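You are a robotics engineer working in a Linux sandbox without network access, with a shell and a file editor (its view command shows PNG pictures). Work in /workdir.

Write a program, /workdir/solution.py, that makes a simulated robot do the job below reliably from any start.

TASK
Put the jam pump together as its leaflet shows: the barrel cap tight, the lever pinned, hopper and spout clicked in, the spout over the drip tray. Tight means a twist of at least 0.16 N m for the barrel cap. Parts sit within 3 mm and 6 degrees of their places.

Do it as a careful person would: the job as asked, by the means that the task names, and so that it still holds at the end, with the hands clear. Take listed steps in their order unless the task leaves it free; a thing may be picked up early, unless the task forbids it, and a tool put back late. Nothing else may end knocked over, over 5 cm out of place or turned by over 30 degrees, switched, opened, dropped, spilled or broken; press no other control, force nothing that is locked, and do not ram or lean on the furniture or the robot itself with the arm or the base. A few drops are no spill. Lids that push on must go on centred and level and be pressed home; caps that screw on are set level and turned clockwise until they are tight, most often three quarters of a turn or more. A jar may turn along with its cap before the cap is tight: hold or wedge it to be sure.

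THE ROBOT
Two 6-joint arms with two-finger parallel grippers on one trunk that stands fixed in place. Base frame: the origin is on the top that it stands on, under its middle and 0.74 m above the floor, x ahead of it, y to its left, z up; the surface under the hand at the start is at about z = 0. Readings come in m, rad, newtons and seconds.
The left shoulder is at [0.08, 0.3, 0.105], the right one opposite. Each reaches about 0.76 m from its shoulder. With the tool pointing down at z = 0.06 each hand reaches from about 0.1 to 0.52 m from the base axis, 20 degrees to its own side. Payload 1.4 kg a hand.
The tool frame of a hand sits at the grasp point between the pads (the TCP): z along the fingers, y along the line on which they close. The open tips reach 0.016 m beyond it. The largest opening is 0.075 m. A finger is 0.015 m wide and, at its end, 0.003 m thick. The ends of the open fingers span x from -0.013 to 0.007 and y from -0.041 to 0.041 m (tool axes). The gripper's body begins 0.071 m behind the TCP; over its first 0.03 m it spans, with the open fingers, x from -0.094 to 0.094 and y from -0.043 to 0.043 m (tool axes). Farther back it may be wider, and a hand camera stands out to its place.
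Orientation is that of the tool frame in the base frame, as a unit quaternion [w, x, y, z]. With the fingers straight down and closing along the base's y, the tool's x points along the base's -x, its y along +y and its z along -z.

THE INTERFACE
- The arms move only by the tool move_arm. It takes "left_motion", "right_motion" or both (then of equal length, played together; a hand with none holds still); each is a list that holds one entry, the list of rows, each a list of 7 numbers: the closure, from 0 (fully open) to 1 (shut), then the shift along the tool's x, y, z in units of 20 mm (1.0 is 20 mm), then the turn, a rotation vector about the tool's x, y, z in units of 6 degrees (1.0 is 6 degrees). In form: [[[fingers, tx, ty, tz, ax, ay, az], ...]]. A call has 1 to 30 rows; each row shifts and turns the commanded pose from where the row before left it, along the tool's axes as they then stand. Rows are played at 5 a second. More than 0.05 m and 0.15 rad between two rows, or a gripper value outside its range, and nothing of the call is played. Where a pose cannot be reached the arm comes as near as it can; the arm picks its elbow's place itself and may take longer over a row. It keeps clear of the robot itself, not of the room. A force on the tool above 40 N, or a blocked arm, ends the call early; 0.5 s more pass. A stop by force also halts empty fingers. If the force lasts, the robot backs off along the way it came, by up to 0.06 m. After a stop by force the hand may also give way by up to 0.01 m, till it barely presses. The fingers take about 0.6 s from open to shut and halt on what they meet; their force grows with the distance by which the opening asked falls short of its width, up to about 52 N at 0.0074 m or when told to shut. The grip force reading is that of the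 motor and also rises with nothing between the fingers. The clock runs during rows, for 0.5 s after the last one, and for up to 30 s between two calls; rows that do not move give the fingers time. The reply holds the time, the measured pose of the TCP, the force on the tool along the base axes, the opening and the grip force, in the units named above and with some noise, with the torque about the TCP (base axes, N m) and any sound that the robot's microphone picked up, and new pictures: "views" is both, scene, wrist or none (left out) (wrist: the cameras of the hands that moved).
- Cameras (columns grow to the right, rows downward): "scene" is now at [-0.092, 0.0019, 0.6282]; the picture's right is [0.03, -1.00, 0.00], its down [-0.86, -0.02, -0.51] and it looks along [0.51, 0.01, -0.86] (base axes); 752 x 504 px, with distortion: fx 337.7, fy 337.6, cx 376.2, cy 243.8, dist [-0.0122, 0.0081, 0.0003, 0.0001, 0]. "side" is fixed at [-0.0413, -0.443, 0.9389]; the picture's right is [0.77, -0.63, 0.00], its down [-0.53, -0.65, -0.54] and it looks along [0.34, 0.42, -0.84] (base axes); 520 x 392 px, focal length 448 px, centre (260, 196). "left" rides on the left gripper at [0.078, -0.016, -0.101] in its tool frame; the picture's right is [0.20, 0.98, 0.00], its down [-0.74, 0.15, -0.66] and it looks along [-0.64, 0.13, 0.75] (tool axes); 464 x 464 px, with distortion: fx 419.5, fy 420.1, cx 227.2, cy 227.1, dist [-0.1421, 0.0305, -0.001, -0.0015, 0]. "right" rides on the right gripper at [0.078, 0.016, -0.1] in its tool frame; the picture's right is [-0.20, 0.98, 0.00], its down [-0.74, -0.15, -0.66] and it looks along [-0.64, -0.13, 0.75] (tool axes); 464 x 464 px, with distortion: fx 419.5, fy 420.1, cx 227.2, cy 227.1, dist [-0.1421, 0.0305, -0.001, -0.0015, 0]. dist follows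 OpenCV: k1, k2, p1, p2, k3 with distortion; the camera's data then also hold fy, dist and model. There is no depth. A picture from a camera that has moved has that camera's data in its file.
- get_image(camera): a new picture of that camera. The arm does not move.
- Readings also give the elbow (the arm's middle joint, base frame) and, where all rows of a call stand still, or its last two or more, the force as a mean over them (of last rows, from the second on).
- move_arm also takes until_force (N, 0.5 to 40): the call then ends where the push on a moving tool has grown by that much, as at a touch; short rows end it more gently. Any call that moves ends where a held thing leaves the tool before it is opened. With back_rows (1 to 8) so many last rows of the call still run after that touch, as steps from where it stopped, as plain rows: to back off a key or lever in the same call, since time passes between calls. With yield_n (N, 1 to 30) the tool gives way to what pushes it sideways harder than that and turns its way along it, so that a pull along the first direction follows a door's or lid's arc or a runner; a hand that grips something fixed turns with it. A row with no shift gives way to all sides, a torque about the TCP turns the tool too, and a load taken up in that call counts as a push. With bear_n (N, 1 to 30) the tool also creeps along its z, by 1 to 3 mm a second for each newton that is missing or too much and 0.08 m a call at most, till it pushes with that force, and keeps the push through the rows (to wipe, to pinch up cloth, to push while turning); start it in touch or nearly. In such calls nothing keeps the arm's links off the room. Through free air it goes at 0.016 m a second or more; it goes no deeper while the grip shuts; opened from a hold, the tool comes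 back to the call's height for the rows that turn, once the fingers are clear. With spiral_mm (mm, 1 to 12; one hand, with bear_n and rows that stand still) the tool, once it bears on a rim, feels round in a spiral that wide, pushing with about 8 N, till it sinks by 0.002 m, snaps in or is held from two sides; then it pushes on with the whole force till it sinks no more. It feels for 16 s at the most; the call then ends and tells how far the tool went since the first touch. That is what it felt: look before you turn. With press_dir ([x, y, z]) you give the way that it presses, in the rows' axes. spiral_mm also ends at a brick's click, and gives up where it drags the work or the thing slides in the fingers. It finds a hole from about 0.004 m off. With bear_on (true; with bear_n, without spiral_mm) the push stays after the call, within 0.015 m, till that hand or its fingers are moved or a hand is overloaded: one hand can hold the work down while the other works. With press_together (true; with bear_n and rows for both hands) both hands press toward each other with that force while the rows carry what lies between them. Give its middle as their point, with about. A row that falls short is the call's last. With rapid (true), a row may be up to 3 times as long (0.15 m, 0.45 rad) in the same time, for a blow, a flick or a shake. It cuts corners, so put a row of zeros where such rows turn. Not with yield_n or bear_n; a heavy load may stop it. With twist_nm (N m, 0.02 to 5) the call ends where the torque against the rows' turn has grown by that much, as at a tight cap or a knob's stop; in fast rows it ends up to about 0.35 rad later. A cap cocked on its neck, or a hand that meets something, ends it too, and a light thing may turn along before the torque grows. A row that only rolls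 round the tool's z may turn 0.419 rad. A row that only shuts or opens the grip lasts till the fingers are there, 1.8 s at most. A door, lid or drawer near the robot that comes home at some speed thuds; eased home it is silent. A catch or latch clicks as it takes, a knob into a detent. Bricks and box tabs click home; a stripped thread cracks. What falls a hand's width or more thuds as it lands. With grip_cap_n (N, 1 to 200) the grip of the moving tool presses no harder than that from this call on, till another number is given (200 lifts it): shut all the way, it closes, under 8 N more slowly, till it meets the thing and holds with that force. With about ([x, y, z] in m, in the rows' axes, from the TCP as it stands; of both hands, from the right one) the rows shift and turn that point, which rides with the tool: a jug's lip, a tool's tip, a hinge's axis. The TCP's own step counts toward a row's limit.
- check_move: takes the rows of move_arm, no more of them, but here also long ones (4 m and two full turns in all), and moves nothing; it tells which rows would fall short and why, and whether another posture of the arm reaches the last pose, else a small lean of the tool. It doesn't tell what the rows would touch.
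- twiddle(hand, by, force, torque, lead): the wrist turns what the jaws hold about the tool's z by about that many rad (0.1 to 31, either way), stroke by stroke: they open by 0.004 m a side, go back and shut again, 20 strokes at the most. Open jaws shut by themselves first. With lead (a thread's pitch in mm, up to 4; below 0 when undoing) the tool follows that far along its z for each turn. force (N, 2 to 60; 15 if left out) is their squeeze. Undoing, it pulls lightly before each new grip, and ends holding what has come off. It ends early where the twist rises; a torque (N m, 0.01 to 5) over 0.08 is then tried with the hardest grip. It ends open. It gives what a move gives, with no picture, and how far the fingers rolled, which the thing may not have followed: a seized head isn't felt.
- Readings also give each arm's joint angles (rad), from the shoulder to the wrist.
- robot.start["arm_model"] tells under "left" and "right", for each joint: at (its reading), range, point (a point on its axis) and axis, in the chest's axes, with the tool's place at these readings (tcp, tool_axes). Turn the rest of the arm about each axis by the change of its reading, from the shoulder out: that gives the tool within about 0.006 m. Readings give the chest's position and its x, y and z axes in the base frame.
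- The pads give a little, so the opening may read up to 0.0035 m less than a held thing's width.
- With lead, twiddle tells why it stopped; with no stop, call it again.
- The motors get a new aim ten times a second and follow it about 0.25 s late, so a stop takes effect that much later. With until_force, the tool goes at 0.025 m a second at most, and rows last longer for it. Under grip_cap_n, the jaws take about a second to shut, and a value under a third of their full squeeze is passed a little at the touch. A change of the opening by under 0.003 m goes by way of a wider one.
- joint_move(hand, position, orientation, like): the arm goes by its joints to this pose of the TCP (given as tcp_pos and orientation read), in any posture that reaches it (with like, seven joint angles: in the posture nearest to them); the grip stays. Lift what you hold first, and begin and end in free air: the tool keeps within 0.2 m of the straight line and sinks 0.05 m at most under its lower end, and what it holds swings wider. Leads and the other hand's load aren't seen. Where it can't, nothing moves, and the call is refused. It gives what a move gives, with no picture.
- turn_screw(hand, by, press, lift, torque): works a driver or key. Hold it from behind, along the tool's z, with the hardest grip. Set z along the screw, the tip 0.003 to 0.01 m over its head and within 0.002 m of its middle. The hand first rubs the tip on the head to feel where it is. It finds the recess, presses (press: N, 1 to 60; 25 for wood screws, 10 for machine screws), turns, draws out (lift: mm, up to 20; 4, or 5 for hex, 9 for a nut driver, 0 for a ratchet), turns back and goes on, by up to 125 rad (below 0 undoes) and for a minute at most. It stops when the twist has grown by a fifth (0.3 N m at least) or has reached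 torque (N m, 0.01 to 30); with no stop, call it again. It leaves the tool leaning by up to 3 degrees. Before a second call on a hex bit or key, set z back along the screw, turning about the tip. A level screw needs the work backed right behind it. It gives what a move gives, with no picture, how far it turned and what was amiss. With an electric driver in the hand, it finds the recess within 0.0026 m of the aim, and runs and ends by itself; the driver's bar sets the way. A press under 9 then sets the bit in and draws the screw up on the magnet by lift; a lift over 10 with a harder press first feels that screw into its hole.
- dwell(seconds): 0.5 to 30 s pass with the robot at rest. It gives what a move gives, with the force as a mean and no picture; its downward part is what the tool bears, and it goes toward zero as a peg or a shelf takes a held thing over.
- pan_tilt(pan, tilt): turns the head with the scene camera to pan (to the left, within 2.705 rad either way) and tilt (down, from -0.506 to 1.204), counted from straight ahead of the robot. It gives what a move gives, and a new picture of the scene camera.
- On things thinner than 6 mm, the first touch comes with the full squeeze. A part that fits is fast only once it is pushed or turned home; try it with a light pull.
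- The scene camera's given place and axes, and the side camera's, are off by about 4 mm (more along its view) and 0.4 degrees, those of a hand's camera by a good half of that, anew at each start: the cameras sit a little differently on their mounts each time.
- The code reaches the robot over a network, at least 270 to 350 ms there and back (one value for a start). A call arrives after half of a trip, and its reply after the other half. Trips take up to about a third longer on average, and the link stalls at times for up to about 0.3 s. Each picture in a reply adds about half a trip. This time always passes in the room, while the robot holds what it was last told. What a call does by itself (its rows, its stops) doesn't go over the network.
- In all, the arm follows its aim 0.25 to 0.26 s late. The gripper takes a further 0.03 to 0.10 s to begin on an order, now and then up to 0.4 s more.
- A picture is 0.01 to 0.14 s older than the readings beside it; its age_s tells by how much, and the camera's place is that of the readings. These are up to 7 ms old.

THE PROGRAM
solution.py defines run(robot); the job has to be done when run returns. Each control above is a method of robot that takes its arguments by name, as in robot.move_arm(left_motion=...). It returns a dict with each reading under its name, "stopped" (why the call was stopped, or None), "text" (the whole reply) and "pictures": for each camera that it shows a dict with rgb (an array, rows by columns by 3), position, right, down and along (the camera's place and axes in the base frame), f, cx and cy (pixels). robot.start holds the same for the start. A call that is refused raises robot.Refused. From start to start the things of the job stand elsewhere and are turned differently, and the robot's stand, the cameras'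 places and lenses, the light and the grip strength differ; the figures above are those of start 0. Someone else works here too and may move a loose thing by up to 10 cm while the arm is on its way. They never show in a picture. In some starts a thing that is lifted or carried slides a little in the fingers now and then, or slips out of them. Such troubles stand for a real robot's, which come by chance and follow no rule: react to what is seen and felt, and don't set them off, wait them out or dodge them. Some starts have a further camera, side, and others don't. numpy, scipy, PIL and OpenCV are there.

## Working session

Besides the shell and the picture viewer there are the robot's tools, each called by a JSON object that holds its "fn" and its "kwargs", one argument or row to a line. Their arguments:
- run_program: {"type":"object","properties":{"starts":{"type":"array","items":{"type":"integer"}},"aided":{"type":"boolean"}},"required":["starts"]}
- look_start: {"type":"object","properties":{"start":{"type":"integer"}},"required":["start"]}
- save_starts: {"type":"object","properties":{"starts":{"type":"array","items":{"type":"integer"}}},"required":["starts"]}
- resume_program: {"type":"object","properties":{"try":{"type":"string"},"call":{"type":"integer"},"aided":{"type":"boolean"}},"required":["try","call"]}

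Start 0 reads:
t: 0.0
left_tcp_pos: [0.3966, 0.2968, 0.1187]
left_orientation: [-0.013, 0.0, 1.0, -0.002]
left_contact_force: [-0.5, 0.2, 0.2]
left_ft_torque: [-0.02, 0.01, -0.02]
left_width: 0.075
left_grasp_force: 0.1
left_joint angles: [0.007, 0.452, 0.0, 1.299, 1.417, 1.567, 0.007]
left_elbow: [0.1952, 0.299, 0.3429]
right_tcp_pos: [0.3985, -0.2972, 0.1255]
right_orientation: [-0.012, 0.001, 1.0, 0.001]
right_contact_force: [0.3, 0.3, -0.5]
right_ft_torque: [0.01, 0.02, 0.01]
right_width: 0.075
right_grasp_force: 0.0
right_joint angles: [0.005, 0.461, 0.0, 1.258, 1.447, 1.569, 0.007]
right_elbow: [0.1969, -0.2988, 0.3421]
chest position: [-0.0, 0.0001, 0.105]
chest axes: [[1.0, 0.0, 0.0], [0.0, 1.0, 0.0], [0.0, 0.0, 1.0]]
head pan, tilt: [0.028, 1.037]
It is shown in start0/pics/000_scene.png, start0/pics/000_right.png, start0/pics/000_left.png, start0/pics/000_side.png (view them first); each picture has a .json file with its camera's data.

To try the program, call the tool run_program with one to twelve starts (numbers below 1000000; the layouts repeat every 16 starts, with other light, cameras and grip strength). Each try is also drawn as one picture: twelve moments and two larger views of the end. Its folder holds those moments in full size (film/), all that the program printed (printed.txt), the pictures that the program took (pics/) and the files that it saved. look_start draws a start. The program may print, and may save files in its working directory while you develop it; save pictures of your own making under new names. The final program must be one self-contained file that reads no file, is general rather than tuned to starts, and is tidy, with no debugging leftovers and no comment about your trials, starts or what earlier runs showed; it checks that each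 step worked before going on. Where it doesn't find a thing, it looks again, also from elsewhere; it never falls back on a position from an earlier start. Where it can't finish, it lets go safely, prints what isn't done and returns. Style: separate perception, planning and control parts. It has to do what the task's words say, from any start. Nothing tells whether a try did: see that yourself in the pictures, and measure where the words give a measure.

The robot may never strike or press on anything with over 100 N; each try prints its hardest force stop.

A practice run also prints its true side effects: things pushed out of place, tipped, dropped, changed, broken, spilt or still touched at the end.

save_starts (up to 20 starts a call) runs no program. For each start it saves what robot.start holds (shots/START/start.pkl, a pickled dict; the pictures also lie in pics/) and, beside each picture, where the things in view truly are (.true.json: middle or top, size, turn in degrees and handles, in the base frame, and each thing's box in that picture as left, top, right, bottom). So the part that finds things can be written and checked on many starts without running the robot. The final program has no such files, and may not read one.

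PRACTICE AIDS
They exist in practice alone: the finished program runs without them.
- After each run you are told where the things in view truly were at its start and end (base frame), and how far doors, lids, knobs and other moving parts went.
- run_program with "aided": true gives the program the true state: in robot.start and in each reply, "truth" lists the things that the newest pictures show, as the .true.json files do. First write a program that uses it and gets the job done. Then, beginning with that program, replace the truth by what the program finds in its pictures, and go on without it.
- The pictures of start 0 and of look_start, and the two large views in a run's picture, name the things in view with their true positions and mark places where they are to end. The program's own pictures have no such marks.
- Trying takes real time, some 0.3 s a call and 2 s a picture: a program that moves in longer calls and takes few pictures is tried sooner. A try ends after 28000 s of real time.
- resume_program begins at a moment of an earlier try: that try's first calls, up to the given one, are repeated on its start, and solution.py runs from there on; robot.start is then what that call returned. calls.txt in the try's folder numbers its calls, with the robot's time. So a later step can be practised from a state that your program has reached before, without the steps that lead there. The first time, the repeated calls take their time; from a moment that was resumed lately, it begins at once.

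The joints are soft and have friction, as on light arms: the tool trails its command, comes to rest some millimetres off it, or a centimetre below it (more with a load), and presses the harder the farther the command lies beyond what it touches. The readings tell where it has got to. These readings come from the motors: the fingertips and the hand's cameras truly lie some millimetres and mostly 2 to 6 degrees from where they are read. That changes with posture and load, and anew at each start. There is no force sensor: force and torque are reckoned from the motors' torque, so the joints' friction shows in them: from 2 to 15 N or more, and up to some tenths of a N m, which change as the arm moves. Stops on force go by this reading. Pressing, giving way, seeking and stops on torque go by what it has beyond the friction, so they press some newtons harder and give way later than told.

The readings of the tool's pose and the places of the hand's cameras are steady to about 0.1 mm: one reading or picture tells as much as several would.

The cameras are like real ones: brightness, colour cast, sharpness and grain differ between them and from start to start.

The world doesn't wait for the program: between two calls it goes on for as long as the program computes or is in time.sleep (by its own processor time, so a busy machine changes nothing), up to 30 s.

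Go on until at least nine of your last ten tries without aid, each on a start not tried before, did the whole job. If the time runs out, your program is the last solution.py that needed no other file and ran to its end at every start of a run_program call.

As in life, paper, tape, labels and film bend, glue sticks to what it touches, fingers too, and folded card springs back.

```bash
cd /workdir; ls -laR . | head -60; nproc; free -g; python3 -V
```

```text
.:
total 16
drwxr-xr-x  4 agent agent 4096 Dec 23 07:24 .
drwxr-xr-x 22 root  root  4096 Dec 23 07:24 ..
drwxr-xr-x  2 agent agent 4096 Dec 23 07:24 pics
drwxr-xr-x  3 agent agent 4096 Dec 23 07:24 start0

./pics:
total 8
drwxr-xr-x 2 agent agent 4096 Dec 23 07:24 .
drwxr-xr-x 4 agent agent 4096 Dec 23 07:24 ..

./start0:
total 12
drwxr-xr-x 3 agent agent 4096 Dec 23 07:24 .
drwxr-xr-x 4 agent agent 4096 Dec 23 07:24 ..
drwxr-xr-x 2 agent agent 4096 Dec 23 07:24 pics

./start0/pics:
total 1484
drwxr-xr-x 2 agent agent   4096 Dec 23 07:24 .
drwxr-xr-x 3 agent agent   4096 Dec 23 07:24 ..
-rw-r--r-- 1 agent agent    276 Jan  1  1970 000_left.json
-rw-r--r-- 1 agent agent 273057 Jan  1  1970 000_left.png
-rw-r--r-- 1 agent agent    280 Jan  1  1970 000_right.json
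-rw-r--r-- 1 agent agent 267546 Jan  1  1970 000_right.png
-rw-r--r-- 1 agent agent    276 Jan  1  1970 000_scene.json
-rw-r--r-- 1 agent agent 570956 Jan  1  1970 000_scene.png
-rw-r--r-- 1 agent agent    197 Jan  1  1970 000_side.json
-rw-r--r-- 1 agent agent 373065 Jan  1  1970 000_side.png
2
               total        used        free      shared  buff/cache   available
Mem:               3           0           3           0           0           3
Swap:              0           0           0
Python 3.13.15
```

View /workdir/start0/pics/000_scene.png

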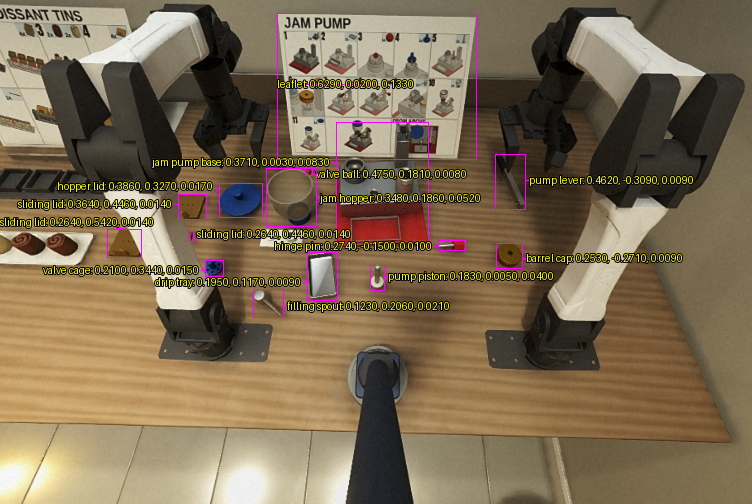

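View /workdir/start0/pics/000_side.png

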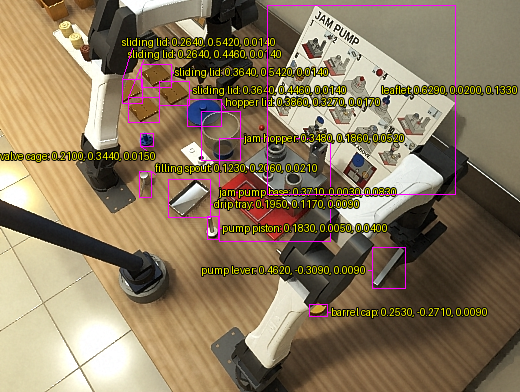

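View /workdir/start0/pics/000_left.png

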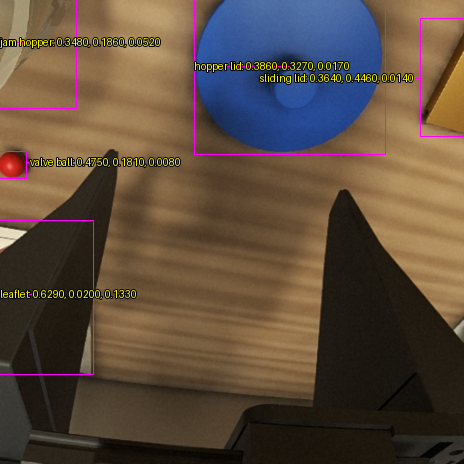

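View /workdir/start0/pics/000_right.png

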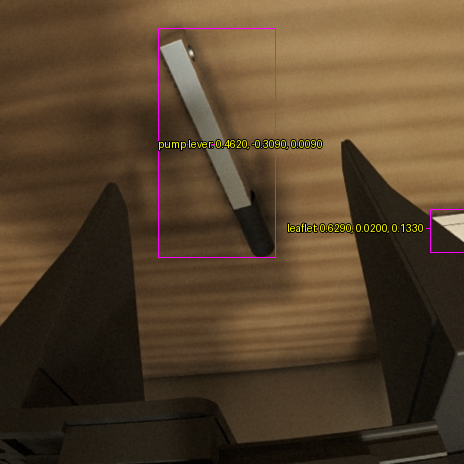

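{"fn": "save_starts", "kwargs": {
  "starts": [0,1,2,3,4,5,6,7,8,9,10,11,12,13,14,15]
}}

```text
shots/0: start.pkl, pics/000_scene.true.json, pics/000_right.true.json, pics/000_left.true.json, pics/000_side.true.json
shots/1: start.pkl, pics/000_scene.true.json, pics/000_right.true.json, pics/000_left.true.json, pics/000_side.true.json
shots/2: start.pkl, pics/000_scene.true.json, pics/000_right.true.json, pics/000_left.true.json, pics/000_side.true.json
shots/3: start.pkl, pics/000_scene.true.json, pics/000_right.true.json, pics/000_left.true.json, pics/000_side.true.json
shots/4: start.pkl, pics/000_scene.true.json, pics/000_right.true.json, pics/000_left.true.json, pics/000_side.true.json
shots/5: start.pkl, pics/000_scene.true.json, pics/000_right.true.json, pics/000_left.true.json, pics/000_side.true.json
shots/6: start.pkl, pics/000_scene.true.json, pics/000_right.true.json, pics/000_left.true.json, pics/000_side.true.json
shots/7: start.pkl, pics/000_scene.true.json, pics/000_right.true.json, pics/000_left.true.json, pics/000_side.true.json
shots/8: start.pkl, pics/000_scene.true.json, pics/000_right.true.json, pics/000_left.true.json, pics/000_side.true.json
shots/9: start.pkl, pics/000_scene.true.json, pics/000_right.true.json, pics/000_left.true.json, pics/000_side.true.json
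shots/10: start.pkl, pics/000_scene.true.json, pics/000_right.true.json, pics/000_left.true.json, pics/000_side.true.json
shots/11: start.pkl, pics/000_scene.true.json, pics/000_right.true.json, pics/000_left.true.json, pics/000_side.true.json
shots/12: start.pkl, pics/000_scene.true.json, pics/000_right.true.json, pics/000_left.true.json, pics/000_side.true.json
shots/13: start.pkl, pics/000_scene.true.json, pics/000_right.true.json, pics/000_left.true.json, pics/000_side.true.json
shots/14: start.pkl, pics/000_scene.true.json, pics/000_right.true.json, pics/000_left.true.json, pics/000_side.true.json
shots/15: start.pkl, pics/000_scene.true.json, pics/000_right.true.json, pics/000_left.true.json, pics/000_side.true.json
```

```bash
cd /workdir; cat start0/pics/*.json; pip list 2>/dev/null
```

```text
{"position": [0.3214, 0.2818, 0.2214], "right": [-0.2033, 0.9791, 0.0012], "down": [0.7571, 0.1564, 0.6343], "along": [0.6209, 0.1299, -0.773], "f": 419.5, "cx": 227.2, "cy": 227.1, "fy": 420.1, "dist": [-0.1421, 0.0305, -0.001, -0.0015, 0], "model": "radial", "age_s": 0.034}{"position": [0.3226, -0.2808, 0.2272], "right": [0.2043, 0.9789, -0.0033], "down": [0.7555, -0.1555, 0.6365], "along": [0.6225, -0.1325, -0.7713], "f": 419.5, "cx": 227.2, "cy": 227.1, "fy": 420.1, "dist": [-0.1421, 0.0305, -0.001, -0.0015, 0], "model": "radial", "age_s": 0.022}{"position": [-0.092, 0.0019, 0.6282], "right": [0.0281, -0.9996, 0.0], "down": [-0.8605, -0.0242, -0.5089], "along": [0.5087, 0.0143, -0.8608], "f": 337.7, "cx": 376.2, "cy": 243.8, "fy": 337.6, "dist": [-0.0122, 0.0081, 0.0003, 0.0001, 0], "model": "radial", "age_s": 0.028}{"position": [-0.0413, -0.443, 0.9389], "right": [0.7738, -0.6334, 0.0], "down": [-0.5344, -0.6529, -0.5368], "along": [0.34, 0.4154, -0.8437], "f": 448.5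, "cx": 260.0, "cy": 196.0, "age_s": 0.037}
```

```bash
cd /workdir; ls shots/0 shots/0/pics; cat shots/0/pics/000_scene.true.json; echo; python3 -c "
import pickle
d=pickle.load(open('shots/0/start.pkl','rb'))
for k,v in d.items():
    if k=='pictures':
        for c,p in v.items(): print(c,{a:(b if a!='rgb' else b.shape) for a,b in p.items()})
    else: print(k,':',v)
"
```

```text
shots/0:
pics
start.pkl

shots/0/pics:
000_left.json
000_left.png
000_left.true.json
000_right.json
000_right.png
000_right.true.json
000_scene.json
000_scene.png
000_scene.true.json
000_side.json
000_side.png
000_side.true.json
{"time_s": 0.0, "things": [{"name": "jam pump base", "centre": [0.371, 0.003, 0.083], "size": [0.196, 0.196, 0.165], "yaw": -85.0, "tilt": 0, "foot_top_z": [0.0, 0.165], "box": [336, 122, 428, 247]}, {"name": "drip tray", "centre": [0.195, 0.117, 0.009], "size": [0.096, 0.052, 0.017], "yaw": -170.0, "tilt": 0, "foot_top_z": [0.0, 0.017], "box": [307, 252, 337, 300]}, {"name": "valve ball", "centre": [0.475, 0.181, 0.008], "size": [0.016, 0.016, 0.016], "yaw": -167.0, "tilt": 0, "foot_top_z": [0.0, 0.016], "box": [305, 168, 312, 175]}, {"name": "valve cage", "centre": [0.21, 0.344, 0.015], "size": [0.035, 0.035, 0.03], "yaw": 125.0, "tilt": 0, "foot_top_z": [0.0, 0.03], "box": [205, 260, 223, 276]}, {"name": "pump piston", "centre": [0.183, 0.005, 0.04], "size": [0.026, 0.026, 0.08], "yaw": -113.0, "tilt": 0, "foot_top_z": [0.0, 0.08], "box": [370, 265, 384, 290]}, {"name": "pump lever", "centre": [0.462, -0.309, 0.009], "size": [0.018, 0.163, 0.018], "yaw": 100.0, "tilt": 0, "foot_top_z": [0.0, 0.018], "box": [495, 154, 525, 209]}, {"name": "hinge pin", "centre": [0.274, -0.15, 0.01], "size": [0.019, 0.022, 0.055], "yaw": -84.0, "tilt": 90, "foot_top_z": [0.0, 0.019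], "box": [438, 240, 465, 250]}, {"name": "hopper lid", "centre": [0.386, 0.327, 0.017], "size": [0.096, 0.096, 0.033], "yaw": -109.0, "tilt": 0, "foot_top_z": [0.0, 0.033], "box": [219, 183, 262, 217]}, {"name": "barrel cap", "centre": [0.253, -0.271, 0.009], "size": [0.05, 0.05, 0.018], "yaw": 104.0, "tilt": 0, "foot_top_z": [0.0, 0.018], "box": [496, 243, 522, 268]}, {"name": "filling spout", "centre": [0.123, 0.206, 0.021], "size": [0.022, 0.073, 0.041], "yaw": -39.0, "tilt": 0, "foot_top_z": [0.0, 0.041], "box": [253, 289, 283, 317]}, {"name": "jam hopper", "centre": [0.348, 0.186, 0.052], "size": [0.094, 0.092, 0.104], "yaw": -81.0, "tilt": 0, "foot_top_z": [0.0, 0.104], "box": [266, 168, 316, 226]}, {"name": "sliding lid", "centre": [0.364, 0.446, 0.014], "size": [0.066, 0.063, 0.027], "yaw": -90.0, "tilt": 0, "foot_top_z": [0.0, 0.027], "box": [178, 194, 206, 219]}, {"name": "sliding lid", "centre": [0.264, 0.446, 0.014], "size": [0.066, 0.063, 0.027], "yaw": -90.0, "tilt": 0, "foot_top_z": [0.0, 0.027], "box": [188, 231, 193, 241]}, {"name": "sliding lid", "centre": [0.364, 0.542, 0.014], "size": [0.066, 0.063, 0.027], "yaw": -90.0, "tilt": 0, "foot_top_z": [0.0, 0.027]}, {"name": "sliding lid", "centre": [0.264, 0.542, 0.014], "size": [0.066, 0.063, 0.027], "yaw": -90.0, "tilt": 0, "foot_top_z": [0.0, 0.027], "box": [107, 229, 141, 257]}, {"name": "leaflet", "centre": [0.629, 0.02, 0.133], "size": [0.42, 0.193, 0.265], "yaw": -90.0, "tilt": 0, "foot_top_z": [0.0, 0.265], "box": [277, 13, 476, 159]}]}
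stopped : None
text : t: 0.0
left_tcp_pos: [0.3966, 0.2968, 0.1187]
left_orientation: [-0.013, 0.0, 1.0, -0.002]
left_contact_force: [-0.5, 0.2, 0.2]
left_ft_torque: [-0.02, 0.01, -0.02]
left_width: 0.075
left_grasp_force: 0.1
left_joint angles: [0.007, 0.452, 0.0, 1.299, 1.417, 1.567, 0.007]
left_elbow: [0.1952, 0.299, 0.3429]
right_tcp_pos: [0.3985, -0.2972, 0.1255]
right_orientation: [-0.012, 0.001, 1.0, 0.001]
right_contact_force: [0.3, 0.3, -0.5]
right_ft_torque: [0.01, 0.02, 0.01]
right_width: 0.075
right_grasp_force: 0.0
right_joint angles: [0.005, 0.461, 0.0, 1.258, 1.447, 1.569, 0.007]
right_elbow: [0.1969, -0.2988, 0.3421]
chest position: [-0.0, 0.0001, 0.105]
chest axes: [[1.0, 0.0, 0.0], [0.0, 1.0, 0.0], [0.0, 0.0, 1.0]]
head pan, tilt: [0.028, 1.037]
t : 0.0
left_tcp_pos : [0.3966, 0.2968, 0.1187]
left_orientation : [-0.013, 0.0, 1.0, -0.002]
left_contact_force : [-0.5, 0.2, 0.2]
left_ft_torque : [-0.02, 0.01, -0.02]
left_width : 0.075
left_grasp_force : 0.1
left_joint angles : [0.007, 0.452, 0.0, 1.299, 1.417, 1.567, 0.007]
left_elbow : [0.1952, 0.299, 0.3429]
right_tcp_pos : [0.3985, -0.2972, 0.1255]
right_orientation : [-0.012, 0.001, 1.0, 0.001]
right_contact_force : [0.3, 0.3, -0.5]
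right_ft_torque : [0.01, 0.02, 0.01]
right_width : 0.075
right_grasp_force : 0.0
right_joint angles : [0.005, 0.461, 0.0, 1.258, 1.447, 1.569, 0.007]
right_elbow : [0.1969, -0.2988, 0.3421]
chest position : [-0.0, 0.0001, 0.105]
chest axes : [[1.0, 0.0, 0.0], [0.0, 1.0, 0.0], [0.0, 0.0, 1.0]]
head pan, tilt : [0.028, 1.037]
scene {'position': array([-0.092 ,  0.0019,  0.6282]), 'right': array([ 0.0281, -0.9996,  0.    ]), 'down': array([-0.8605, -0.0242, -0.5089]), 'along': array([ 0.5087,  0.0143, -0.8608]), 'f': 337.7, 'cx': 376.2, 'cy': 243.8, 'fy': 337.6, 'dist': array([-0.0122,  0.0081,  0.0003,  0.0001,  0.    ]), 'model': 'radial', 'age_s': 0.028, 'rgb': (504, 752, 3)}
right {'position': array([ 0.3226, -0.2808,  0.2272]), 'right': array([ 0.2043,  0.9789, -0.0033]), 'down': array([ 0.7555, -0.1555,  0.6365]), 'along': array([ 0.6225, -0.1325, -0.7713]), 'f': 419.5, 'cx': 227.2, 'cy': 227.1, 'fy': 420.1, 'dist': array([-0.1421,  0.0305, -0.001 , -0.0015,  0.    ]), 'model': 'radial', 'age_s': 0.022, 'rgb': (464, 464, 3)}
left {'position': array([0.3214, 0.2818, 0.2214]), 'right': array([-0.2033,  0.9791,  0.0012]), 'down': array([0.7571, 0.1564, 0.6343]), 'along': array([ 0.6209,  0.1299, -0.773 ]), 'f': 419.5, 'cx': 227.2, 'cy': 227.1, 'fy': 420.1, 'dist': array([-0.1421,  0.0305, -0.001 , -0.0015,  0.    ]), 'model': 'radial', 'age_s': 0.034, 'rgb': (464, 464, 3)}
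side {'position': array([-0.0413, -0.443 ,  0.9389]), 'right': array([ 0.7738, -0.6334,  0.    ]), 'down': array([-0.5344, -0.6529, -0.5368]), 'along': array([ 0.34  ,  0.4154, -0.8437]), 'f': 448.5, 'cx': 260.0, 'cy': 196.0, 'age_s': 0.037, 'rgb': (392, 520, 3)}
arm_model : {'left': {'at': [0.00681, 0.45187, 0.0, 1.2987, 1.41738, 1.56643, 0.00698], 'range': [[-2.58309, 3.01942], [-1.53589, 2.05949], [0.0, 0.0], [0.03491, 3.05433], [-1.53589, 1.53589], [0.03491, 3.10669], [-2.05949, 2.05949]], 'point': [[0.06, 0.3, -0.0409], [0.08, 0.2998, 0.0], [0.08, 0.2998, 0.0], [0.1953, 0.2991, 0.2375], [0.4471, 0.2974, 0.2528], [0.4846, 0.2971, 0.1777], [0.4442, 0.2972, 0.1435]], 'axis': [[0.0, 0.0, -1.0], [0.0068, 1.0, 0.0], [0.0, 0.0, 0.0], [0.0068, 1.0, 0.0], [0.0068, 1.0, 0.0], [0.9996, -0.0068, -0.0264], [0.0265, 0.0042, 0.9996]], 'slides': [False, False, False, False, False, False, False], 'tcp': [0.3967, 0.2967, 0.0137], 'tool_axes': [[-0.9997, -0.0002, 0.0265], [-0.0003, 1.0, -0.0042], [-0.0265, -0.0042, -0.9996]]}, 'right': {'at': [0.00576, 0.46042, 0.0, 1.25873, 1.44653, 1.56818, 0.00733], 'range': [[-2.58309, 3.01942], [-1.53589, 2.05949], [0.0, 0.0], [0.03491, 3.05433], [-1.53589, 1.53589], [0.03491, 3.10669], [-2.05949, 2.05949]], 'point': [[0.06, -0.3, -0.0409], [0.08, -0.2999, 0.0], [0.08, -0.2999, 0.0], [0.1973, -0.2992, 0.2365], [0.4485, -0.2977, 0.2596], [0.4862, -0.2975, 0.1847], [0.4458, -0.2977, 0.1504]], 'axis': [[0.0, 0.0, 1.0], [-0.0058, 1.0, 0.0], [0.0, 0.0, 0.0], [-0.0058, 1.0, 0.0], [-0.0058, 1.0, 0.0], [-0.9997, -0.0058, 0.0242], [-0.0242, 0.0024, -0.9997]], 'slides': [False, False, False, False, False, False, False], 'tcp': [0.3987, -0.2973, 0.0205], 'tool_axes': [[-0.9997, 0.0015, 0.0242], [0.0015, 1.0, 0.0024], [-0.0242, 0.0024, -0.9997]]}}
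```

```bash
cd /workdir; mkdir -p tmp; cat > tools.py <<'E'
import pickle, json, numpy as np, cv2, glob
from PIL import Image
def load(s): return pickle.load(open(f'/workdir/shots/{s}/start.pkl','rb'))
def truth(s):
    out={}
    for f in sorted(glob.glob(f'/workdir/shots/{s}/pics/*.true.json')):
        for t in json.load(open(f))['things']:
            out.setdefault(t['name'],t)
    return out
def save(name,img): Image.fromarray(np.ascontiguousarray(img)).save(f'/workdir/tmp/{name}.png')
def up(img,k): return cv2.resize(img,None,fx=k,fy=k,interpolation=cv2.INTER_CUBIC)
def grid(imgs,n):
    h=max(i.shape[0] for i in imgs); w=max(i.shape[1] for i in imgs)
    r=(len(imgs)+n-1)//n
    o=np.zeros((r*h,n*w,3),np.uint8)
    for k,i in enumerate(imgs): o[k//n*h:k//n*h+i.shape[0],k%n*w:k%n*w+i.shape[1]]=i
    return o
E
python3 -c "
from tools import *
for s in range(16):
    d=load(s); t=truth(s)
    print('start',s,list(d['pictures']),d['left_tcp_pos'],d['right_tcp_pos'],d['chest position'],d['head pan, tilt'], d['pictures']['scene']['position'],d['pictures']['scene']['f'])
    for n,x in t.items():
        print('   %-16s'%n,x['centre'],x['size'],x['yaw'],x['tilt'],x['foot_top_z'], {k:v for k,v in x.items() if k not in ('name','centre','size','yaw','tilt','foot_top_z','box')} or '')
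for k in range(4):
    save('g%d'%k,grid([load(s)['pictures']['scene']['rgb'] for s in range(4*k,4*k+4)],2))
"
```

```text
start 0 ['scene', 'right', 'left', 'side'] [0.3966, 0.2968, 0.1187] [0.3985, -0.2972, 0.1255] [-0.0, 0.0001, 0.105] [0.028, 1.037] [-0.092   0.0019  0.6282] 337.7
   jam pump base    [0.371, 0.003, 0.083] [0.196, 0.196, 0.165] -85.0 0 [0.0, 0.165] 
   drip tray        [0.195, 0.117, 0.009] [0.096, 0.052, 0.017] -170.0 0 [0.0, 0.017] 
   valve ball       [0.475, 0.181, 0.008] [0.016, 0.016, 0.016] -167.0 0 [0.0, 0.016] 
   valve cage       [0.21, 0.344, 0.015] [0.035, 0.035, 0.03] 125.0 0 [0.0, 0.03] 
   pump piston      [0.183, 0.005, 0.04] [0.026, 0.026, 0.08] -113.0 0 [0.0, 0.08] 
   pump lever       [0.462, -0.309, 0.009] [0.018, 0.163, 0.018] 100.0 0 [0.0, 0.018] 
   hinge pin        [0.274, -0.15, 0.01] [0.019, 0.022, 0.055] -84.0 90 [0.0, 0.019] 
   hopper lid       [0.386, 0.327, 0.017] [0.096, 0.096, 0.033] -109.0 0 [0.0, 0.033] 
   barrel cap       [0.253, -0.271, 0.009] [0.05, 0.05, 0.018] 104.0 0 [0.0, 0.018] 
   filling spout    [0.123, 0.206, 0.021] [0.022, 0.073, 0.041] -39.0 0 [0.0, 0.041] 
   jam hopper       [0.348, 0.186, 0.052] [0.094, 0.092, 0.104] -81.0 0 [0.0, 0.104] 
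   sliding lid      [0.364, 0.446, 0.014] [0.066, 0.063, 0.027] -90.0 0 [0.0, 0.027] 
   leaflet          [0.629, 0.02, 0.133] [0.42, 0.193, 0.265] -90.0 0 [0.0, 0.265] 
start 1 ['scene', 'right', 'left', 'side'] [0.3976, 0.297, 0.1149] [0.3962, -0.297, 0.1223] [0.0001, 0.0001, 0.1048] [0.202, 1.04] [-0.0936  0.0136  0.628 ] 315.7
   jam pump base    [0.319, 0.053, 0.083] [0.196, 0.196, 0.165] -84.0 0 [0.0, 0.165] 
   drip tray        [0.127, -0.05, 0.009] [0.096, 0.052, 0.017] 101.0 0 [0.0, 0.017] 
   valve ball       [0.075, 0.047, 0.008] [0.016, 0.016, 0.016] 90.0 0 [0.0, 0.016] 
   valve cage       [0.216, 0.415, 0.015] [0.035, 0.035, 0.03] 14.0 0 [0.0, 0.03] 
   pump piston      [0.306, -0.161, 0.04] [0.026, 0.026, 0.08] -83.0 0 [0.0, 0.08] 
   pump lever       [0.319, -0.263, 0.009] [0.018, 0.163, 0.018] 59.0 0 [0.0, 0.018] 
   hinge pin        [0.206, -0.184, 0.01] [0.019, 0.022, 0.055] -100.0 90 [0.0, 0.019] 
   hopper lid       [0.363, 0.381, 0.017] [0.096, 0.096, 0.033] 173.0 0 [0.0, 0.033] 
   barrel cap       [0.382, -0.162, 0.009] [0.05, 0.05, 0.018] 166.0 0 [0.0, 0.018] 
   filling spout    [0.289, 0.268, 0.021] [0.022, 0.073, 0.041] -2.0 0 [0.0, 0.041] 
   jam hopper       [0.381, 0.231, 0.052] [0.094, 0.092, 0.104] -96.0 0 [0.0, 0.104] 
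   sliding lid      [0.314, 0.496, 0.014] [0.066, 0.063, 0.027] -90.0 0 [0.0, 0.027] 
   leaflet          [0.565, 0.015, 0.133] [0.42, 0.193, 0.265] -87.0 0 [0.0, 0.265] 
start 2 ['scene', 'right', 'left', 'side'] [0.3949, 0.2973, 0.1142] [0.3978, -0.2968, 0.1205] [-0.0, -0.0, 0.1052] [0.33, 1.058] [-0.0969  0.0216  0.6269] 352.3
   jam pump base    [0.36, 0.02, 0.083] [0.196, 0.196, 0.165] -90.0 0 [0.0, 0.165] 
   drip tray        [0.227, 0.309, 0.009] [0.096, 0.052, 0.017] 31.0 0 [0.0, 0.017] 
   valve ball       [0.475, 0.222, 0.008] [0.016, 0.016, 0.016] -146.0 0 [0.0, 0.016] 
   valve cage       [0.181, 0.059, 0.015] [0.035, 0.035, 0.03] 73.0 0 [0.0, 0.03] 
   pump piston      [0.166, -0.144, 0.04] [0.026, 0.026, 0.08] 157.0 0 [0.0, 0.08] 
   pump lever       [0.486, -0.075, 0.009] [0.018, 0.163, 0.018] -176.0 0 [0.0, 0.018] 
   hinge pin        [0.213, -0.064, 0.01] [0.019, 0.022, 0.055] -92.0 90 [0.0, 0.019] 
   hopper lid       [0.488, 0.321, 0.017] [0.096, 0.096, 0.033] 58.0 0 [0.0, 0.033] 
   barrel cap       [0.331, -0.188, 0.009] [0.05, 0.05, 0.018] 4.0 0 [0.0, 0.018] 
   filling spout    [0.433, -0.161, 0.021] [0.022, 0.073, 0.041] 9.0 0 [0.0, 0.041] 
   jam hopper       [0.396, 0.189, 0.052] [0.094, 0.092, 0.104] -86.0 0 [0.0, 0.104] 
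   sliding lid      [0.364, 0.446, 0.014] [0.066, 0.063, 0.027] -90.0 0 [0.0, 0.027] 
   leaflet          [0.629, 0.02, 0.133] [0.42, 0.193, 0.265] -90.0 0 [0.0, 0.265] 
start 3 ['scene', 'right', 'left', 'side'] [0.3974, 0.2972, 0.1238] [0.3979, -0.2971, 0.1191] [-0.0, -0.0, 0.105] [0.15, 0.965] [-0.0884  0.0108  0.6332] 407.2
   jam pump base    [0.366, 0.115, 0.083] [0.196, 0.196, 0.165] -87.0 0 [0.0, 0.165] 
   drip tray        [0.105, 0.12, 0.009] [0.096, 0.052, 0.017] 85.0 0 [0.0, 0.017] 
   valve ball       [0.188, 0.1, 0.008] [0.016, 0.016, 0.016] 78.0 0 [0.0, 0.016] 
   valve cage       [0.227, 0.203, 0.015] [0.035, 0.035, 0.03] 3.0 0 [0.0, 0.03] 
   pump piston      [0.181, -0.129, 0.04] [0.026, 0.026, 0.08] -157.0 0 [0.0, 0.08] 
   pump lever       [0.428, -0.149, 0.009] [0.018, 0.163, 0.018] -139.0 0 [0.0, 0.018] 
   hinge pin        [0.283, -0.064, 0.01] [0.019, 0.022, 0.055] -86.0 90 [0.0, 0.019] 
   hopper lid       [0.368, 0.423, 0.017] [0.096, 0.096, 0.033] 14.0 0 [0.0, 0.033] 
   barrel cap       [0.317, -0.246, 0.009] [0.05, 0.05, 0.018] 104.0 0 [0.0, 0.018] 
   filling spout    [0.151, 0.292, 0.021] [0.022, 0.073, 0.041] -35.0 0 [0.0, 0.041] 
   jam hopper       [0.433, 0.291, 0.052] [0.094, 0.092, 0.104] 161.0 0 [0.0, 0.104] 
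   leaflet          [0.629, 0.12, 0.133] [0.42, 0.193, 0.265] -90.0 0 [0.0, 0.265] 
   sliding lid      [0.264, 0.546, 0.014] [0.066, 0.063, 0.027] -90.0 0 [0.0, 0.027] 
start 4 ['scene', 'right', 'left', 'side'] [0.3978, 0.297, 0.1268] [0.3995, -0.2971, 0.1274] [-0.0001, -0.0001, 0.1049] [-0.031, 1.033] [-0.0918 -0.0021  0.6284] 322.5
   jam pump base    [0.36, 0.02, 0.083] [0.196, 0.196, 0.165] -90.0 0 [0.0, 0.165] 
   drip tray        [0.103, -0.054, 0.009] [0.096, 0.052, 0.017] -92.0 0 [0.0, 0.017] 
   valve ball       [0.212, 0.084, 0.008] [0.016, 0.016, 0.016] 40.0 0 [0.0, 0.016] 
   valve cage       [0.225, 0.342, 0.015] [0.035, 0.035, 0.03] 75.0 0 [0.0, 0.03] 
   pump piston      [0.358, -0.135, 0.04] [0.026, 0.026, 0.08] -102.0 0 [0.0, 0.08] 
   pump lever       [0.487, -0.081, 0.009] [0.018, 0.163, 0.018] -1.0 0 [0.0, 0.018] 
   hinge pin        [0.195, -0.186, 0.01] [0.019, 0.022, 0.055] -119.0 90 [0.0, 0.019] 
   hopper lid       [0.381, 0.331, 0.017] [0.096, 0.096, 0.033] -164.0 0 [0.0, 0.033] 
   barrel cap       [0.38, -0.262, 0.009] [0.05, 0.05, 0.018] 63.0 0 [0.0, 0.018] 
   filling spout    [0.15, 0.168, 0.021] [0.022, 0.073, 0.041] 139.0 0 [0.0, 0.041] 
   jam hopper       [0.462, 0.187, 0.052] [0.094, 0.092, 0.104] 171.0 0 [0.0, 0.104] 
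   sliding lid      [0.364, 0.446, 0.014] [0.066, 0.063, 0.027] -90.0 0 [0.0, 0.027] 
   leaflet          [0.629, 0.02, 0.133] [0.42, 0.193, 0.265] -90.0 0 [0.0, 0.265] 
start 5 ['scene', 'right', 'left', 'side'] [0.3965, 0.2972, 0.1208] [0.3989, -0.2972, 0.1264] [-0.0002, 0.0, 0.105] [-0.169, 0.916] [-0.0855 -0.0128  0.6366] 332.2
   jam pump base    [0.391, -0.074, 0.083] [0.196, 0.196, 0.165] -99.0 0 [0.0, 0.165] 
   drip tray        [0.194, -0.133, 0.009] [0.096, 0.052, 0.017] -123.0 0 [0.0, 0.017] 
   valve ball       [0.18, 0.213, 0.008] [0.016, 0.016, 0.016] -154.0 0 [0.0, 0.016] 
   valve cage       [0.432, 0.319, 0.015] [0.035, 0.035, 0.03] 171.0 0 [0.0, 0.03] 
   pump piston      [0.16, -0.033, 0.04] [0.026, 0.026, 0.08] 21.0 0 [0.0, 0.08] 
   pump lever       [0.455, -0.319, 0.009] [0.018, 0.163, 0.018] 13.0 0 [0.0, 0.018] 
   hinge pin        [0.253, -0.252, 0.01] [0.019, 0.022, 0.055] -128.0 90 [0.0, 0.019] 
   hopper lid       [0.179, 0.114, 0.017] [0.096, 0.096, 0.033] 113.0 0 [0.0, 0.033] 
   barrel cap       [0.373, -0.298, 0.009] [0.05, 0.05, 0.018] 170.0 0 [0.0, 0.018] 
   filling spout    [0.528, 0.196, 0.021] [0.022, 0.073, 0.041] 70.0 0 [0.0, 0.041] 
   jam hopper       [0.399, 0.155, 0.052] [0.094, 0.092, 0.104] 93.0 0 [0.0, 0.104] 
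   sliding lid      [0.364, 0.346, 0.014] [0.066, 0.063, 0.027] -90.0 0 [0.0, 0.027] 
   leaflet          [0.622, -0.095, 0.133] [0.42, 0.193, 0.265] -90.0 0 [0.0, 0.265] 
start 6 ['scene', 'right', 'left', 'side'] [0.3985, 0.2972, 0.111] [0.398, -0.2968, 0.1188] [-0.0, -0.0001, 0.1048] [-0.089, 0.946] [-0.0867 -0.0066  0.6346] 368.1
   jam pump base    [0.401, -0.093, 0.083] [0.196, 0.196, 0.165] -80.0 0 [0.0, 0.165] 
   drip tray        [0.18, -0.162, 0.009] [0.096, 0.052, 0.017] -137.0 0 [0.0, 0.017] 
   valve ball       [0.289, 0.204, 0.008] [0.016, 0.016, 0.016] 51.0 0 [0.0, 0.016] 
   valve cage       [0.105, 0.128, 0.015] [0.035, 0.035, 0.03] 84.0 0 [0.0, 0.03] 
   pump piston      [0.24, 0.047, 0.04] [0.026, 0.026, 0.08] 71.0 0 [0.0, 0.08] 
   pump lever       [0.456, -0.363, 0.009] [0.018, 0.163, 0.018] 12.0 0 [0.0, 0.018] 
   hinge pin        [0.25, -0.314, 0.01] [0.019, 0.022, 0.055] -86.0 90 [0.0, 0.019] 
   hopper lid       [0.392, 0.221, 0.017] [0.096, 0.096, 0.033] -98.0 0 [0.0, 0.033] 
   barrel cap       [0.281, -0.432, 0.009] [0.05, 0.05, 0.018] -2.0 0 [0.0, 0.018] 
   filling spout    [0.144, 0.036, 0.021] [0.022, 0.073, 0.041] -120.0 0 [0.0, 0.041] 
   jam hopper       [0.395, 0.095, 0.052] [0.094, 0.092, 0.104] -94.0 0 [0.0, 0.104] 
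   sliding lid      [0.364, 0.346, 0.014] [0.066, 0.063, 0.027] -90.0 0 [0.0, 0.027] 
   leaflet          [0.629, -0.08, 0.133] [0.42, 0.193, 0.265] -90.0 0 [0.0, 0.265] 
start 7 ['scene', 'right', 'left', 'side'] [0.3974, 0.2969, 0.1057] [0.3986, -0.2971, 0.1266] [0.0, -0.0001, 0.1051] [0.065, 0.99] [-0.0892  0.0045  0.6314] 383.1
   jam pump base    [0.36, 0.02, 0.083] [0.196, 0.196, 0.165] -90.0 0 [0.0, 0.165] 
   drip tray        [0.18, 0.039, 0.009] [0.096, 0.052, 0.017] 103.0 0 [0.0, 0.017] 
   valve ball       [0.369, 0.309, 0.008] [0.016, 0.016, 0.016] 92.0 0 [0.0, 0.016] 
   valve cage       [0.493, 0.105, 0.015] [0.035, 0.035, 0.03] -10.0 0 [0.0, 0.03] 
   pump piston      [0.119, -0.096, 0.04] [0.026, 0.026, 0.08] -150.0 0 [0.0, 0.08] 
   pump lever       [0.419, -0.23, 0.009] [0.018, 0.163, 0.018] -154.0 0 [0.0, 0.018] 
   hinge pin        [0.31, -0.201, 0.01] [0.019, 0.022, 0.055] -80.0 90 [0.0, 0.019] 
   hopper lid       [0.179, 0.279, 0.017] [0.096, 0.096, 0.033] -99.0 0 [0.0, 0.033] 
   barrel cap       [0.17, -0.219, 0.009] [0.05, 0.05, 0.018] -39.0 0 [0.0, 0.018] 
   filling spout    [0.494, 0.225, 0.021] [0.022, 0.073, 0.041] 173.0 0 [0.0, 0.041] 
   jam hopper       [0.415, 0.197, 0.052] [0.094, 0.092, 0.104] -88.0 0 [0.0, 0.104] 
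   sliding lid      [0.364, 0.446, 0.014] [0.066, 0.063, 0.027] -90.0 0 [0.0, 0.027] 
   leaflet          [0.628, 0.042, 0.133] [0.42, 0.193, 0.265] -90.0 0 [0.0, 0.265] 
start 8 ['scene', 'right', 'left', 'side'] [0.3975, 0.297, 0.1096] [0.3883, -0.2204, 0.1212] [-0.0, -0.0, 0.1051] [-0.213, 0.852] [-0.0828 -0.0167  0.6419] 300.3
   jam pump base    [0.329, -0.317, 0.083] [0.196, 0.196, 0.165] -88.0 0 [0.0, 0.165] 
   drip tray        [0.171, -0.277, 0.009] [0.096, 0.052, 0.017] -95.0 0 [0.0, 0.017] 
   valve ball       [0.166, 0.026, 0.008] [0.016, 0.016, 0.016] 34.0 0 [0.0, 0.016] 
   valve cage       [0.146, -0.114, 0.015] [0.035, 0.035, 0.03] -170.0 0 [0.0, 0.03] 
   pump piston      [0.275, -0.563, 0.04] [0.026, 0.026, 0.08] -87.0 0 [0.0, 0.08] 
   pump lever       [0.611, -0.52, 0.009] [0.018, 0.163, 0.018] 50.0 0 [0.0, 0.018] 
   hinge pin        [0.325, -0.555, 0.01] [0.019, 0.022, 0.055] -86.0 90 [0.0, 0.019] 
   hopper lid       [0.318, 0.016, 0.017] [0.096, 0.096, 0.033] -94.0 0 [0.0, 0.033] 
   barrel cap       [0.171, -0.475, 0.009] [0.05, 0.05, 0.018] 39.0 0 [0.0, 0.018] 
   filling spout    [0.222, -0.072, 0.021] [0.022, 0.073, 0.041] 18.0 0 [0.0, 0.041] 
   jam hopper       [0.339, -0.122, 0.052] [0.094, 0.092, 0.104] -80.0 0 [0.0, 0.104] 
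   sliding lid      [0.364, 0.242, 0.014] [0.066, 0.063, 0.027] -90.0 0 [0.0, 0.027] 
   leaflet          [0.58, -0.216, 0.133] [0.42, 0.193, 0.265] -89.0 0 [0.0, 0.265] 
   frozen cocoa dough roll [0.245, 0.365, 0.024] [0.037, 0.037, 0.04] 50.0 0 [0.004, 0.044] 
start 9 ['scene', 'right', 'left', 'side'] [0.3962, 0.2966, 0.116] [0.3965, -0.2974, 0.1227] [0.0001, 0.0001, 0.1051] [0.054, 0.969] [-0.0878  0.004   0.633 ] 380.1
   jam pump base    [0.374, 0.041, 0.083] [0.196, 0.196, 0.165] -94.0 0 [0.0, 0.165] 
   drip tray        [0.176, 0.184, 0.009] [0.096, 0.052, 0.017] -136.0 0 [0.0, 0.017] 
   valve ball       [0.447, 0.419, 0.008] [0.016, 0.016, 0.016] 95.0 0 [0.0, 0.016] 
   valve cage       [0.162, 0.306, 0.015] [0.035, 0.035, 0.03] -33.0 0 [0.0, 0.03] 
   pump piston      [0.403, -0.25, 0.04] [0.026, 0.026, 0.08] 57.0 0 [0.0, 0.08] 
   pump lever       [0.163, -0.116, 0.009] [0.018, 0.163, 0.018] 4.0 0 [0.0, 0.018] 
   hinge pin        [0.257, -0.18, 0.01] [0.019, 0.022, 0.055] -121.0 90 [0.0, 0.019] 
   hopper lid       [0.365, 0.354, 0.017] [0.096, 0.096, 0.033] -88.0 0 [0.0, 0.033] 
   barrel cap       [0.343, -0.137, 0.009] [0.05, 0.05, 0.018] -79.0 0 [0.0, 0.018] 
   filling spout    [0.23, 0.002, 0.021] [0.022, 0.073, 0.041] 17.0 0 [0.0, 0.041] 
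   jam hopper       [0.382, 0.226, 0.052] [0.094, 0.092, 0.104] -77.0 0 [0.0, 0.104] 
   sliding lid      [0.364, 0.496, 0.014] [0.066, 0.063, 0.027] -90.0 0 [0.0, 0.027] 
   leaflet          [0.606, 0.08, 0.133] [0.42, 0.193, 0.265] -94.0 0 [0.0, 0.265] 
start 10 ['scene', 'right', 'left', 'side'] [0.3973, 0.2973, 0.1139] [0.3979, -0.2972, 0.1206] [-0.0, 0.0001, 0.1049] [0.138, 0.967] [-0.0883  0.0099  0.633 ] 373.4
   jam pump base    [0.356, 0.008, 0.083] [0.196, 0.196, 0.165] -86.0 0 [0.0, 0.165] 
   drip tray        [0.143, 0.054, 0.009] [0.096, 0.052, 0.017] -124.0 0 [0.0, 0.017] 
   valve ball       [0.426, 0.283, 0.008] [0.016, 0.016, 0.016] 128.0 0 [0.0, 0.016] 
   valve cage       [0.177, 0.315, 0.015] [0.035, 0.035, 0.03] -62.0 0 [0.0, 0.03] 
   pump piston      [0.44, -0.136, 0.04] [0.026, 0.026, 0.08] -145.0 0 [0.0, 0.08] 
   pump lever       [0.492, -0.274, 0.009] [0.018, 0.163, 0.018] 14.0 0 [0.0, 0.018] 
   hinge pin        [0.352, -0.19, 0.01] [0.019, 0.022, 0.055] -84.0 90 [0.0, 0.019] 
   hopper lid       [0.331, 0.322, 0.017] [0.096, 0.096, 0.033] -96.0 0 [0.0, 0.033] 
   barrel cap       [0.19, -0.097, 0.009] [0.05, 0.05, 0.018] 35.0 0 [0.0, 0.018] 
   filling spout    [0.192, 0.226, 0.021] [0.022, 0.073, 0.041] 169.0 0 [0.0, 0.041] 
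   jam hopper       [0.403, 0.18, 0.052] [0.094, 0.092, 0.104] -88.0 0 [0.0, 0.104] 
   sliding lid      [0.364, 0.446, 0.014] [0.066, 0.063, 0.027] -90.0 0 [0.0, 0.027] 
   leaflet          [0.588, 0.039, 0.133] [0.42, 0.193, 0.265] -87.0 0 [0.0, 0.265] 
   frozen cocoa dough roll [0.245, 0.665, 0.024] [0.037, 0.037, 0.04] 50.0 0 [0.004, 0.044] 
start 11 ['scene', 'right', 'left', 'side'] [0.3978, 0.297, 0.1228] [0.3993, -0.2969, 0.1266] [-0.0001, -0.0001, 0.1051] [-0.281, 1.026] [-0.0941 -0.019   0.6289] 363.8
   jam pump base    [0.354, -0.179, 0.083] [0.196, 0.196, 0.165] -86.0 0 [0.0, 0.165] 
   drip tray        [0.155, -0.37, 0.009] [0.096, 0.052, 0.017] 99.0 0 [0.0, 0.017] 
   valve ball       [0.486, -0.005, 0.008] [0.016, 0.016, 0.016] 91.0 0 [0.0, 0.016] 
   valve cage       [0.107, 0.002, 0.015] [0.035, 0.035, 0.03] 5.0 0 [0.0, 0.03] 
   pump piston      [0.226, -0.451, 0.04] [0.026, 0.026, 0.08] -12.0 0 [0.0, 0.08] 
   pump lever       [0.409, -0.424, 0.009] [0.018, 0.163, 0.018] 6.0 0 [0.0, 0.018] 
   hinge pin        [0.228, -0.359, 0.01] [0.019, 0.022, 0.055] -102.0 90 [0.0, 0.019] 
   hopper lid       [0.387, 0.123, 0.017] [0.096, 0.096, 0.033] -93.0 0 [0.0, 0.033] 
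   barrel cap       [0.349, -0.393, 0.009] [0.05, 0.05, 0.018] 86.0 0 [0.0, 0.018] 
   filling spout    [0.177, -0.124, 0.021] [0.022, 0.073, 0.041] 153.0 0 [0.0, 0.041] 
   jam hopper       [0.395, -0.003, 0.052] [0.094, 0.092, 0.104] -85.0 0 [0.0, 0.104] 
   sliding lid      [0.364, 0.342, 0.014] [0.066, 0.063, 0.027] -90.0 0 [0.0, 0.027] 
   leaflet          [0.612, -0.182, 0.133] [0.42, 0.193, 0.265] -90.0 0 [0.0, 0.265] 
start 12 ['scene', 'right', 'left', 'side'] [0.397, 0.2966, 0.1143] [0.3956, -0.2971, 0.1217] [0.0, 0.0001, 0.1051] [0.344, 1.096] [-0.0999  0.0214  0.6242] 326.1
   jam pump base    [0.383, 0.041, 0.083] [0.196, 0.196, 0.165] -88.0 0 [0.0, 0.165] 
   drip tray        [0.214, -0.028, 0.009] [0.096, 0.052, 0.017] 168.0 0 [0.0, 0.017] 
   valve ball       [0.172, 0.2, 0.008] [0.016, 0.016, 0.016] -152.0 0 [0.0, 0.016] 
   valve cage       [0.172, 0.418, 0.015] [0.035, 0.035, 0.03] 3.0 0 [0.0, 0.03] 
   pump piston      [0.244, 0.116, 0.04] [0.026, 0.026, 0.08] -162.0 0 [0.0, 0.08] 
   pump lever       [0.104, -0.113, 0.009] [0.018, 0.163, 0.018] 168.0 0 [0.0, 0.018] 
   hinge pin        [0.336, -0.208, 0.01] [0.019, 0.022, 0.055] -108.0 90 [0.0, 0.019] 
   hopper lid       [0.402, 0.375, 0.017] [0.096, 0.096, 0.033] 166.0 0 [0.0, 0.033] 
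   barrel cap       [0.409, -0.12, 0.009] [0.05, 0.05, 0.018] 61.0 0 [0.0, 0.018] 
   filling spout    [0.283, 0.375, 0.021] [0.022, 0.073, 0.041] 107.0 0 [0.0, 0.041] 
   jam hopper       [0.362, 0.215, 0.052] [0.094, 0.092, 0.104] -100.0 0 [0.0, 0.104] 
   sliding lid      [0.364, 0.496, 0.014] [0.066, 0.063, 0.027] -90.0 0 [0.0, 0.027] 
   leaflet          [0.627, 0.105, 0.133] [0.42, 0.193, 0.265] -91.0 0 [0.0, 0.265] 
start 13 ['scene', 'right', 'left', 'side'] [0.1869, 0.6235, 0.1267] [0.3974, -0.2971, 0.1206] [-0.0, -0.0, 0.1049] [0.653, 1.147] [-0.112   0.0367  0.6212] 391.6
   jam pump base    [0.25, 0.161, 0.083] [0.196, 0.196, 0.165] -94.0 0 [0.0, 0.165] 
   drip tray        [-0.046, 0.234, 0.009] [0.096, 0.052, 0.017] -16.0 0 [0.0, 0.017] 
   valve ball       [0.281, 0.426, 0.008] [0.016, 0.016, 0.016] 5.0 0 [0.0, 0.016] 
   valve cage       [0.098, 0.46, 0.015] [0.035, 0.035, 0.03] 5.0 0 [0.0, 0.03] 
   pump piston      [0.33, -0.019, 0.04] [0.026, 0.026, 0.08] 151.0 0 [0.0, 0.08] 
   pump lever       [-0.084, 0.069, 0.009] [0.018, 0.163, 0.018] -9.0 0 [0.0, 0.018] 
   hinge pin        [0.092, 0.086, 0.01] [0.019, 0.022, 0.055] -67.0 90 [0.0, 0.019] 
   hopper lid       [0.374, 0.486, 0.017] [0.096, 0.096, 0.033] -46.0 0 [0.0, 0.033] 
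   barrel cap       [0.243, -0.046, 0.009] [0.05, 0.05, 0.018] -133.0 0 [0.0, 0.018] 
   filling spout    [-0.045, 0.483, 0.021] [0.022, 0.073, 0.041] 1.0 0 [0.0, 0.041] 
   jam hopper       [0.225, 0.332, 0.052] [0.094, 0.092, 0.104] -93.0 0 [0.0, 0.104] 
   sliding lid      [0.214, 0.596, 0.014] [0.066, 0.063, 0.027] -90.0 0 [0.0, 0.027] 
   frozen cocoa dough roll [0.095, 0.815, 0.024] [0.037, 0.037, 0.04] 50.0 0 [0.004, 0.044] 
start 14 ['scene', 'right', 'left', 'side'] [0.3074, 0.2963, 0.1161] [0.3985, -0.297, 0.1195] [-0.0001, 0.0001, 0.105] [0.236, 0.93] [-0.0874  0.0174  0.6359] 358.1
   jam pump base    [0.351, 0.024, 0.083] [0.196, 0.196, 0.165] -83.0 0 [0.0, 0.165] 
   drip tray        [0.138, -0.083, 0.009] [0.096, 0.052, 0.017] -66.0 0 [0.0, 0.017] 
   valve ball       [0.349, 0.389, 0.008] [0.016, 0.016, 0.016] 81.0 0 [0.0, 0.016] 
   valve cage       [0.536, 0.297, 0.015] [0.035, 0.035, 0.03] 19.0 0 [0.0, 0.03] 
   pump piston      [0.363, -0.127, 0.04] [0.026, 0.026, 0.08] 170.0 0 [0.0, 0.08] 
   pump lever       [0.489, 0.007, 0.009] [0.018, 0.163, 0.018] -180.0 0 [0.0, 0.018] 
   hinge pin        [0.331, -0.217, 0.01] [0.019, 0.022, 0.055] -75.0 90 [0.0, 0.019] 
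   hopper lid       [0.127, 0.119, 0.017] [0.096, 0.096, 0.033] 115.0 0 [0.0, 0.033] 
   barrel cap       [0.424, -0.301, 0.009] [0.05, 0.05, 0.018] 53.0 0 [0.0, 0.018] 
   filling spout    [0.232, 0.256, 0.021] [0.022, 0.073, 0.041] -73.0 0 [0.0, 0.041] 
   jam hopper       [0.393, 0.219, 0.052] [0.094, 0.092, 0.104] 179.0 0 [0.0, 0.104] 
   sliding lid      [0.364, 0.446, 0.014] [0.066, 0.063, 0.027] -90.0 0 [0.0, 0.027] 
   leaflet          [0.614, 0.009, 0.133] [0.42, 0.193, 0.265] -90.0 0 [0.0, 0.265] 
   frozen cocoa dough roll [0.245, 0.665, 0.024] [0.037, 0.037, 0.04] 50.0 0 [0.004, 0.044] 
start 15 ['scene', 'right', 'left', 'side'] [0.3962, 0.2975, 0.1157] [0.0681, -0.5713, 0.1157] [0.0, -0.0001, 0.105] [-0.548, 0.887] [-0.0943 -0.0401  0.639 ] 345.1
   jam pump base    [0.376, -0.38, 0.083] [0.196, 0.196, 0.165] -86.0 0 [0.0, 0.165] 
   drip tray        [0.347, -0.566, 0.009] [0.096, 0.052, 0.017] -80.0 0 [0.0, 0.017] 
   valve ball       [0.176, -0.052, 0.008] [0.016, 0.016, 0.016] 128.0 0 [0.0, 0.016] 
   valve cage       [0.408, -0.094, 0.015] [0.035, 0.035, 0.03] 61.0 0 [0.0, 0.03] 
   pump piston      [0.133, -0.542, 0.04] [0.026, 0.026, 0.08] -79.0 0 [0.0, 0.08] 
   pump lever       [0.471, -0.608, 0.009] [0.018, 0.163, 0.018] 21.0 0 [0.0, 0.018] 
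   hinge pin        [0.134, -0.454, 0.01] [0.019, 0.022, 0.055] -87.0 90 [0.0, 0.019] 
   hopper lid       [0.299, -0.089, 0.017] [0.096, 0.096, 0.033] -86.0 0 [0.0, 0.033] 
   barrel cap       [0.212, -0.7, 0.009] [0.05, 0.05, 0.018] -83.0 0 [0.0, 0.018] 
   filling spout    [0.15, -0.22, 0.021] [0.022, 0.073, 0.041] 109.0 0 [0.0, 0.041] 
   jam hopper       [0.4, -0.21, 0.052] [0.094, 0.092, 0.104] -90.0 0 [0.0, 0.104] 
   tin carrier      [0.419, 0.37, 0.032] [0.344, 0.087, 0.064] -90.0 0 [0.0, 0.064] 
   locking bar      [0.505, 0.37, 0.009] [0.336, 0.006, 0.017] -90.0 0 [0.0, 0.017] 
   frozen cocoa dough roll [0.245, 0.265, 0.024] [0.037, 0.037, 0.04] 50.0 0 [0.004, 0.044] 
   sliding lid      [0.364, 0.142, 0.014] [0.066, 0.063, 0.027] -90.0 0 [0.0, 0.027] 
```

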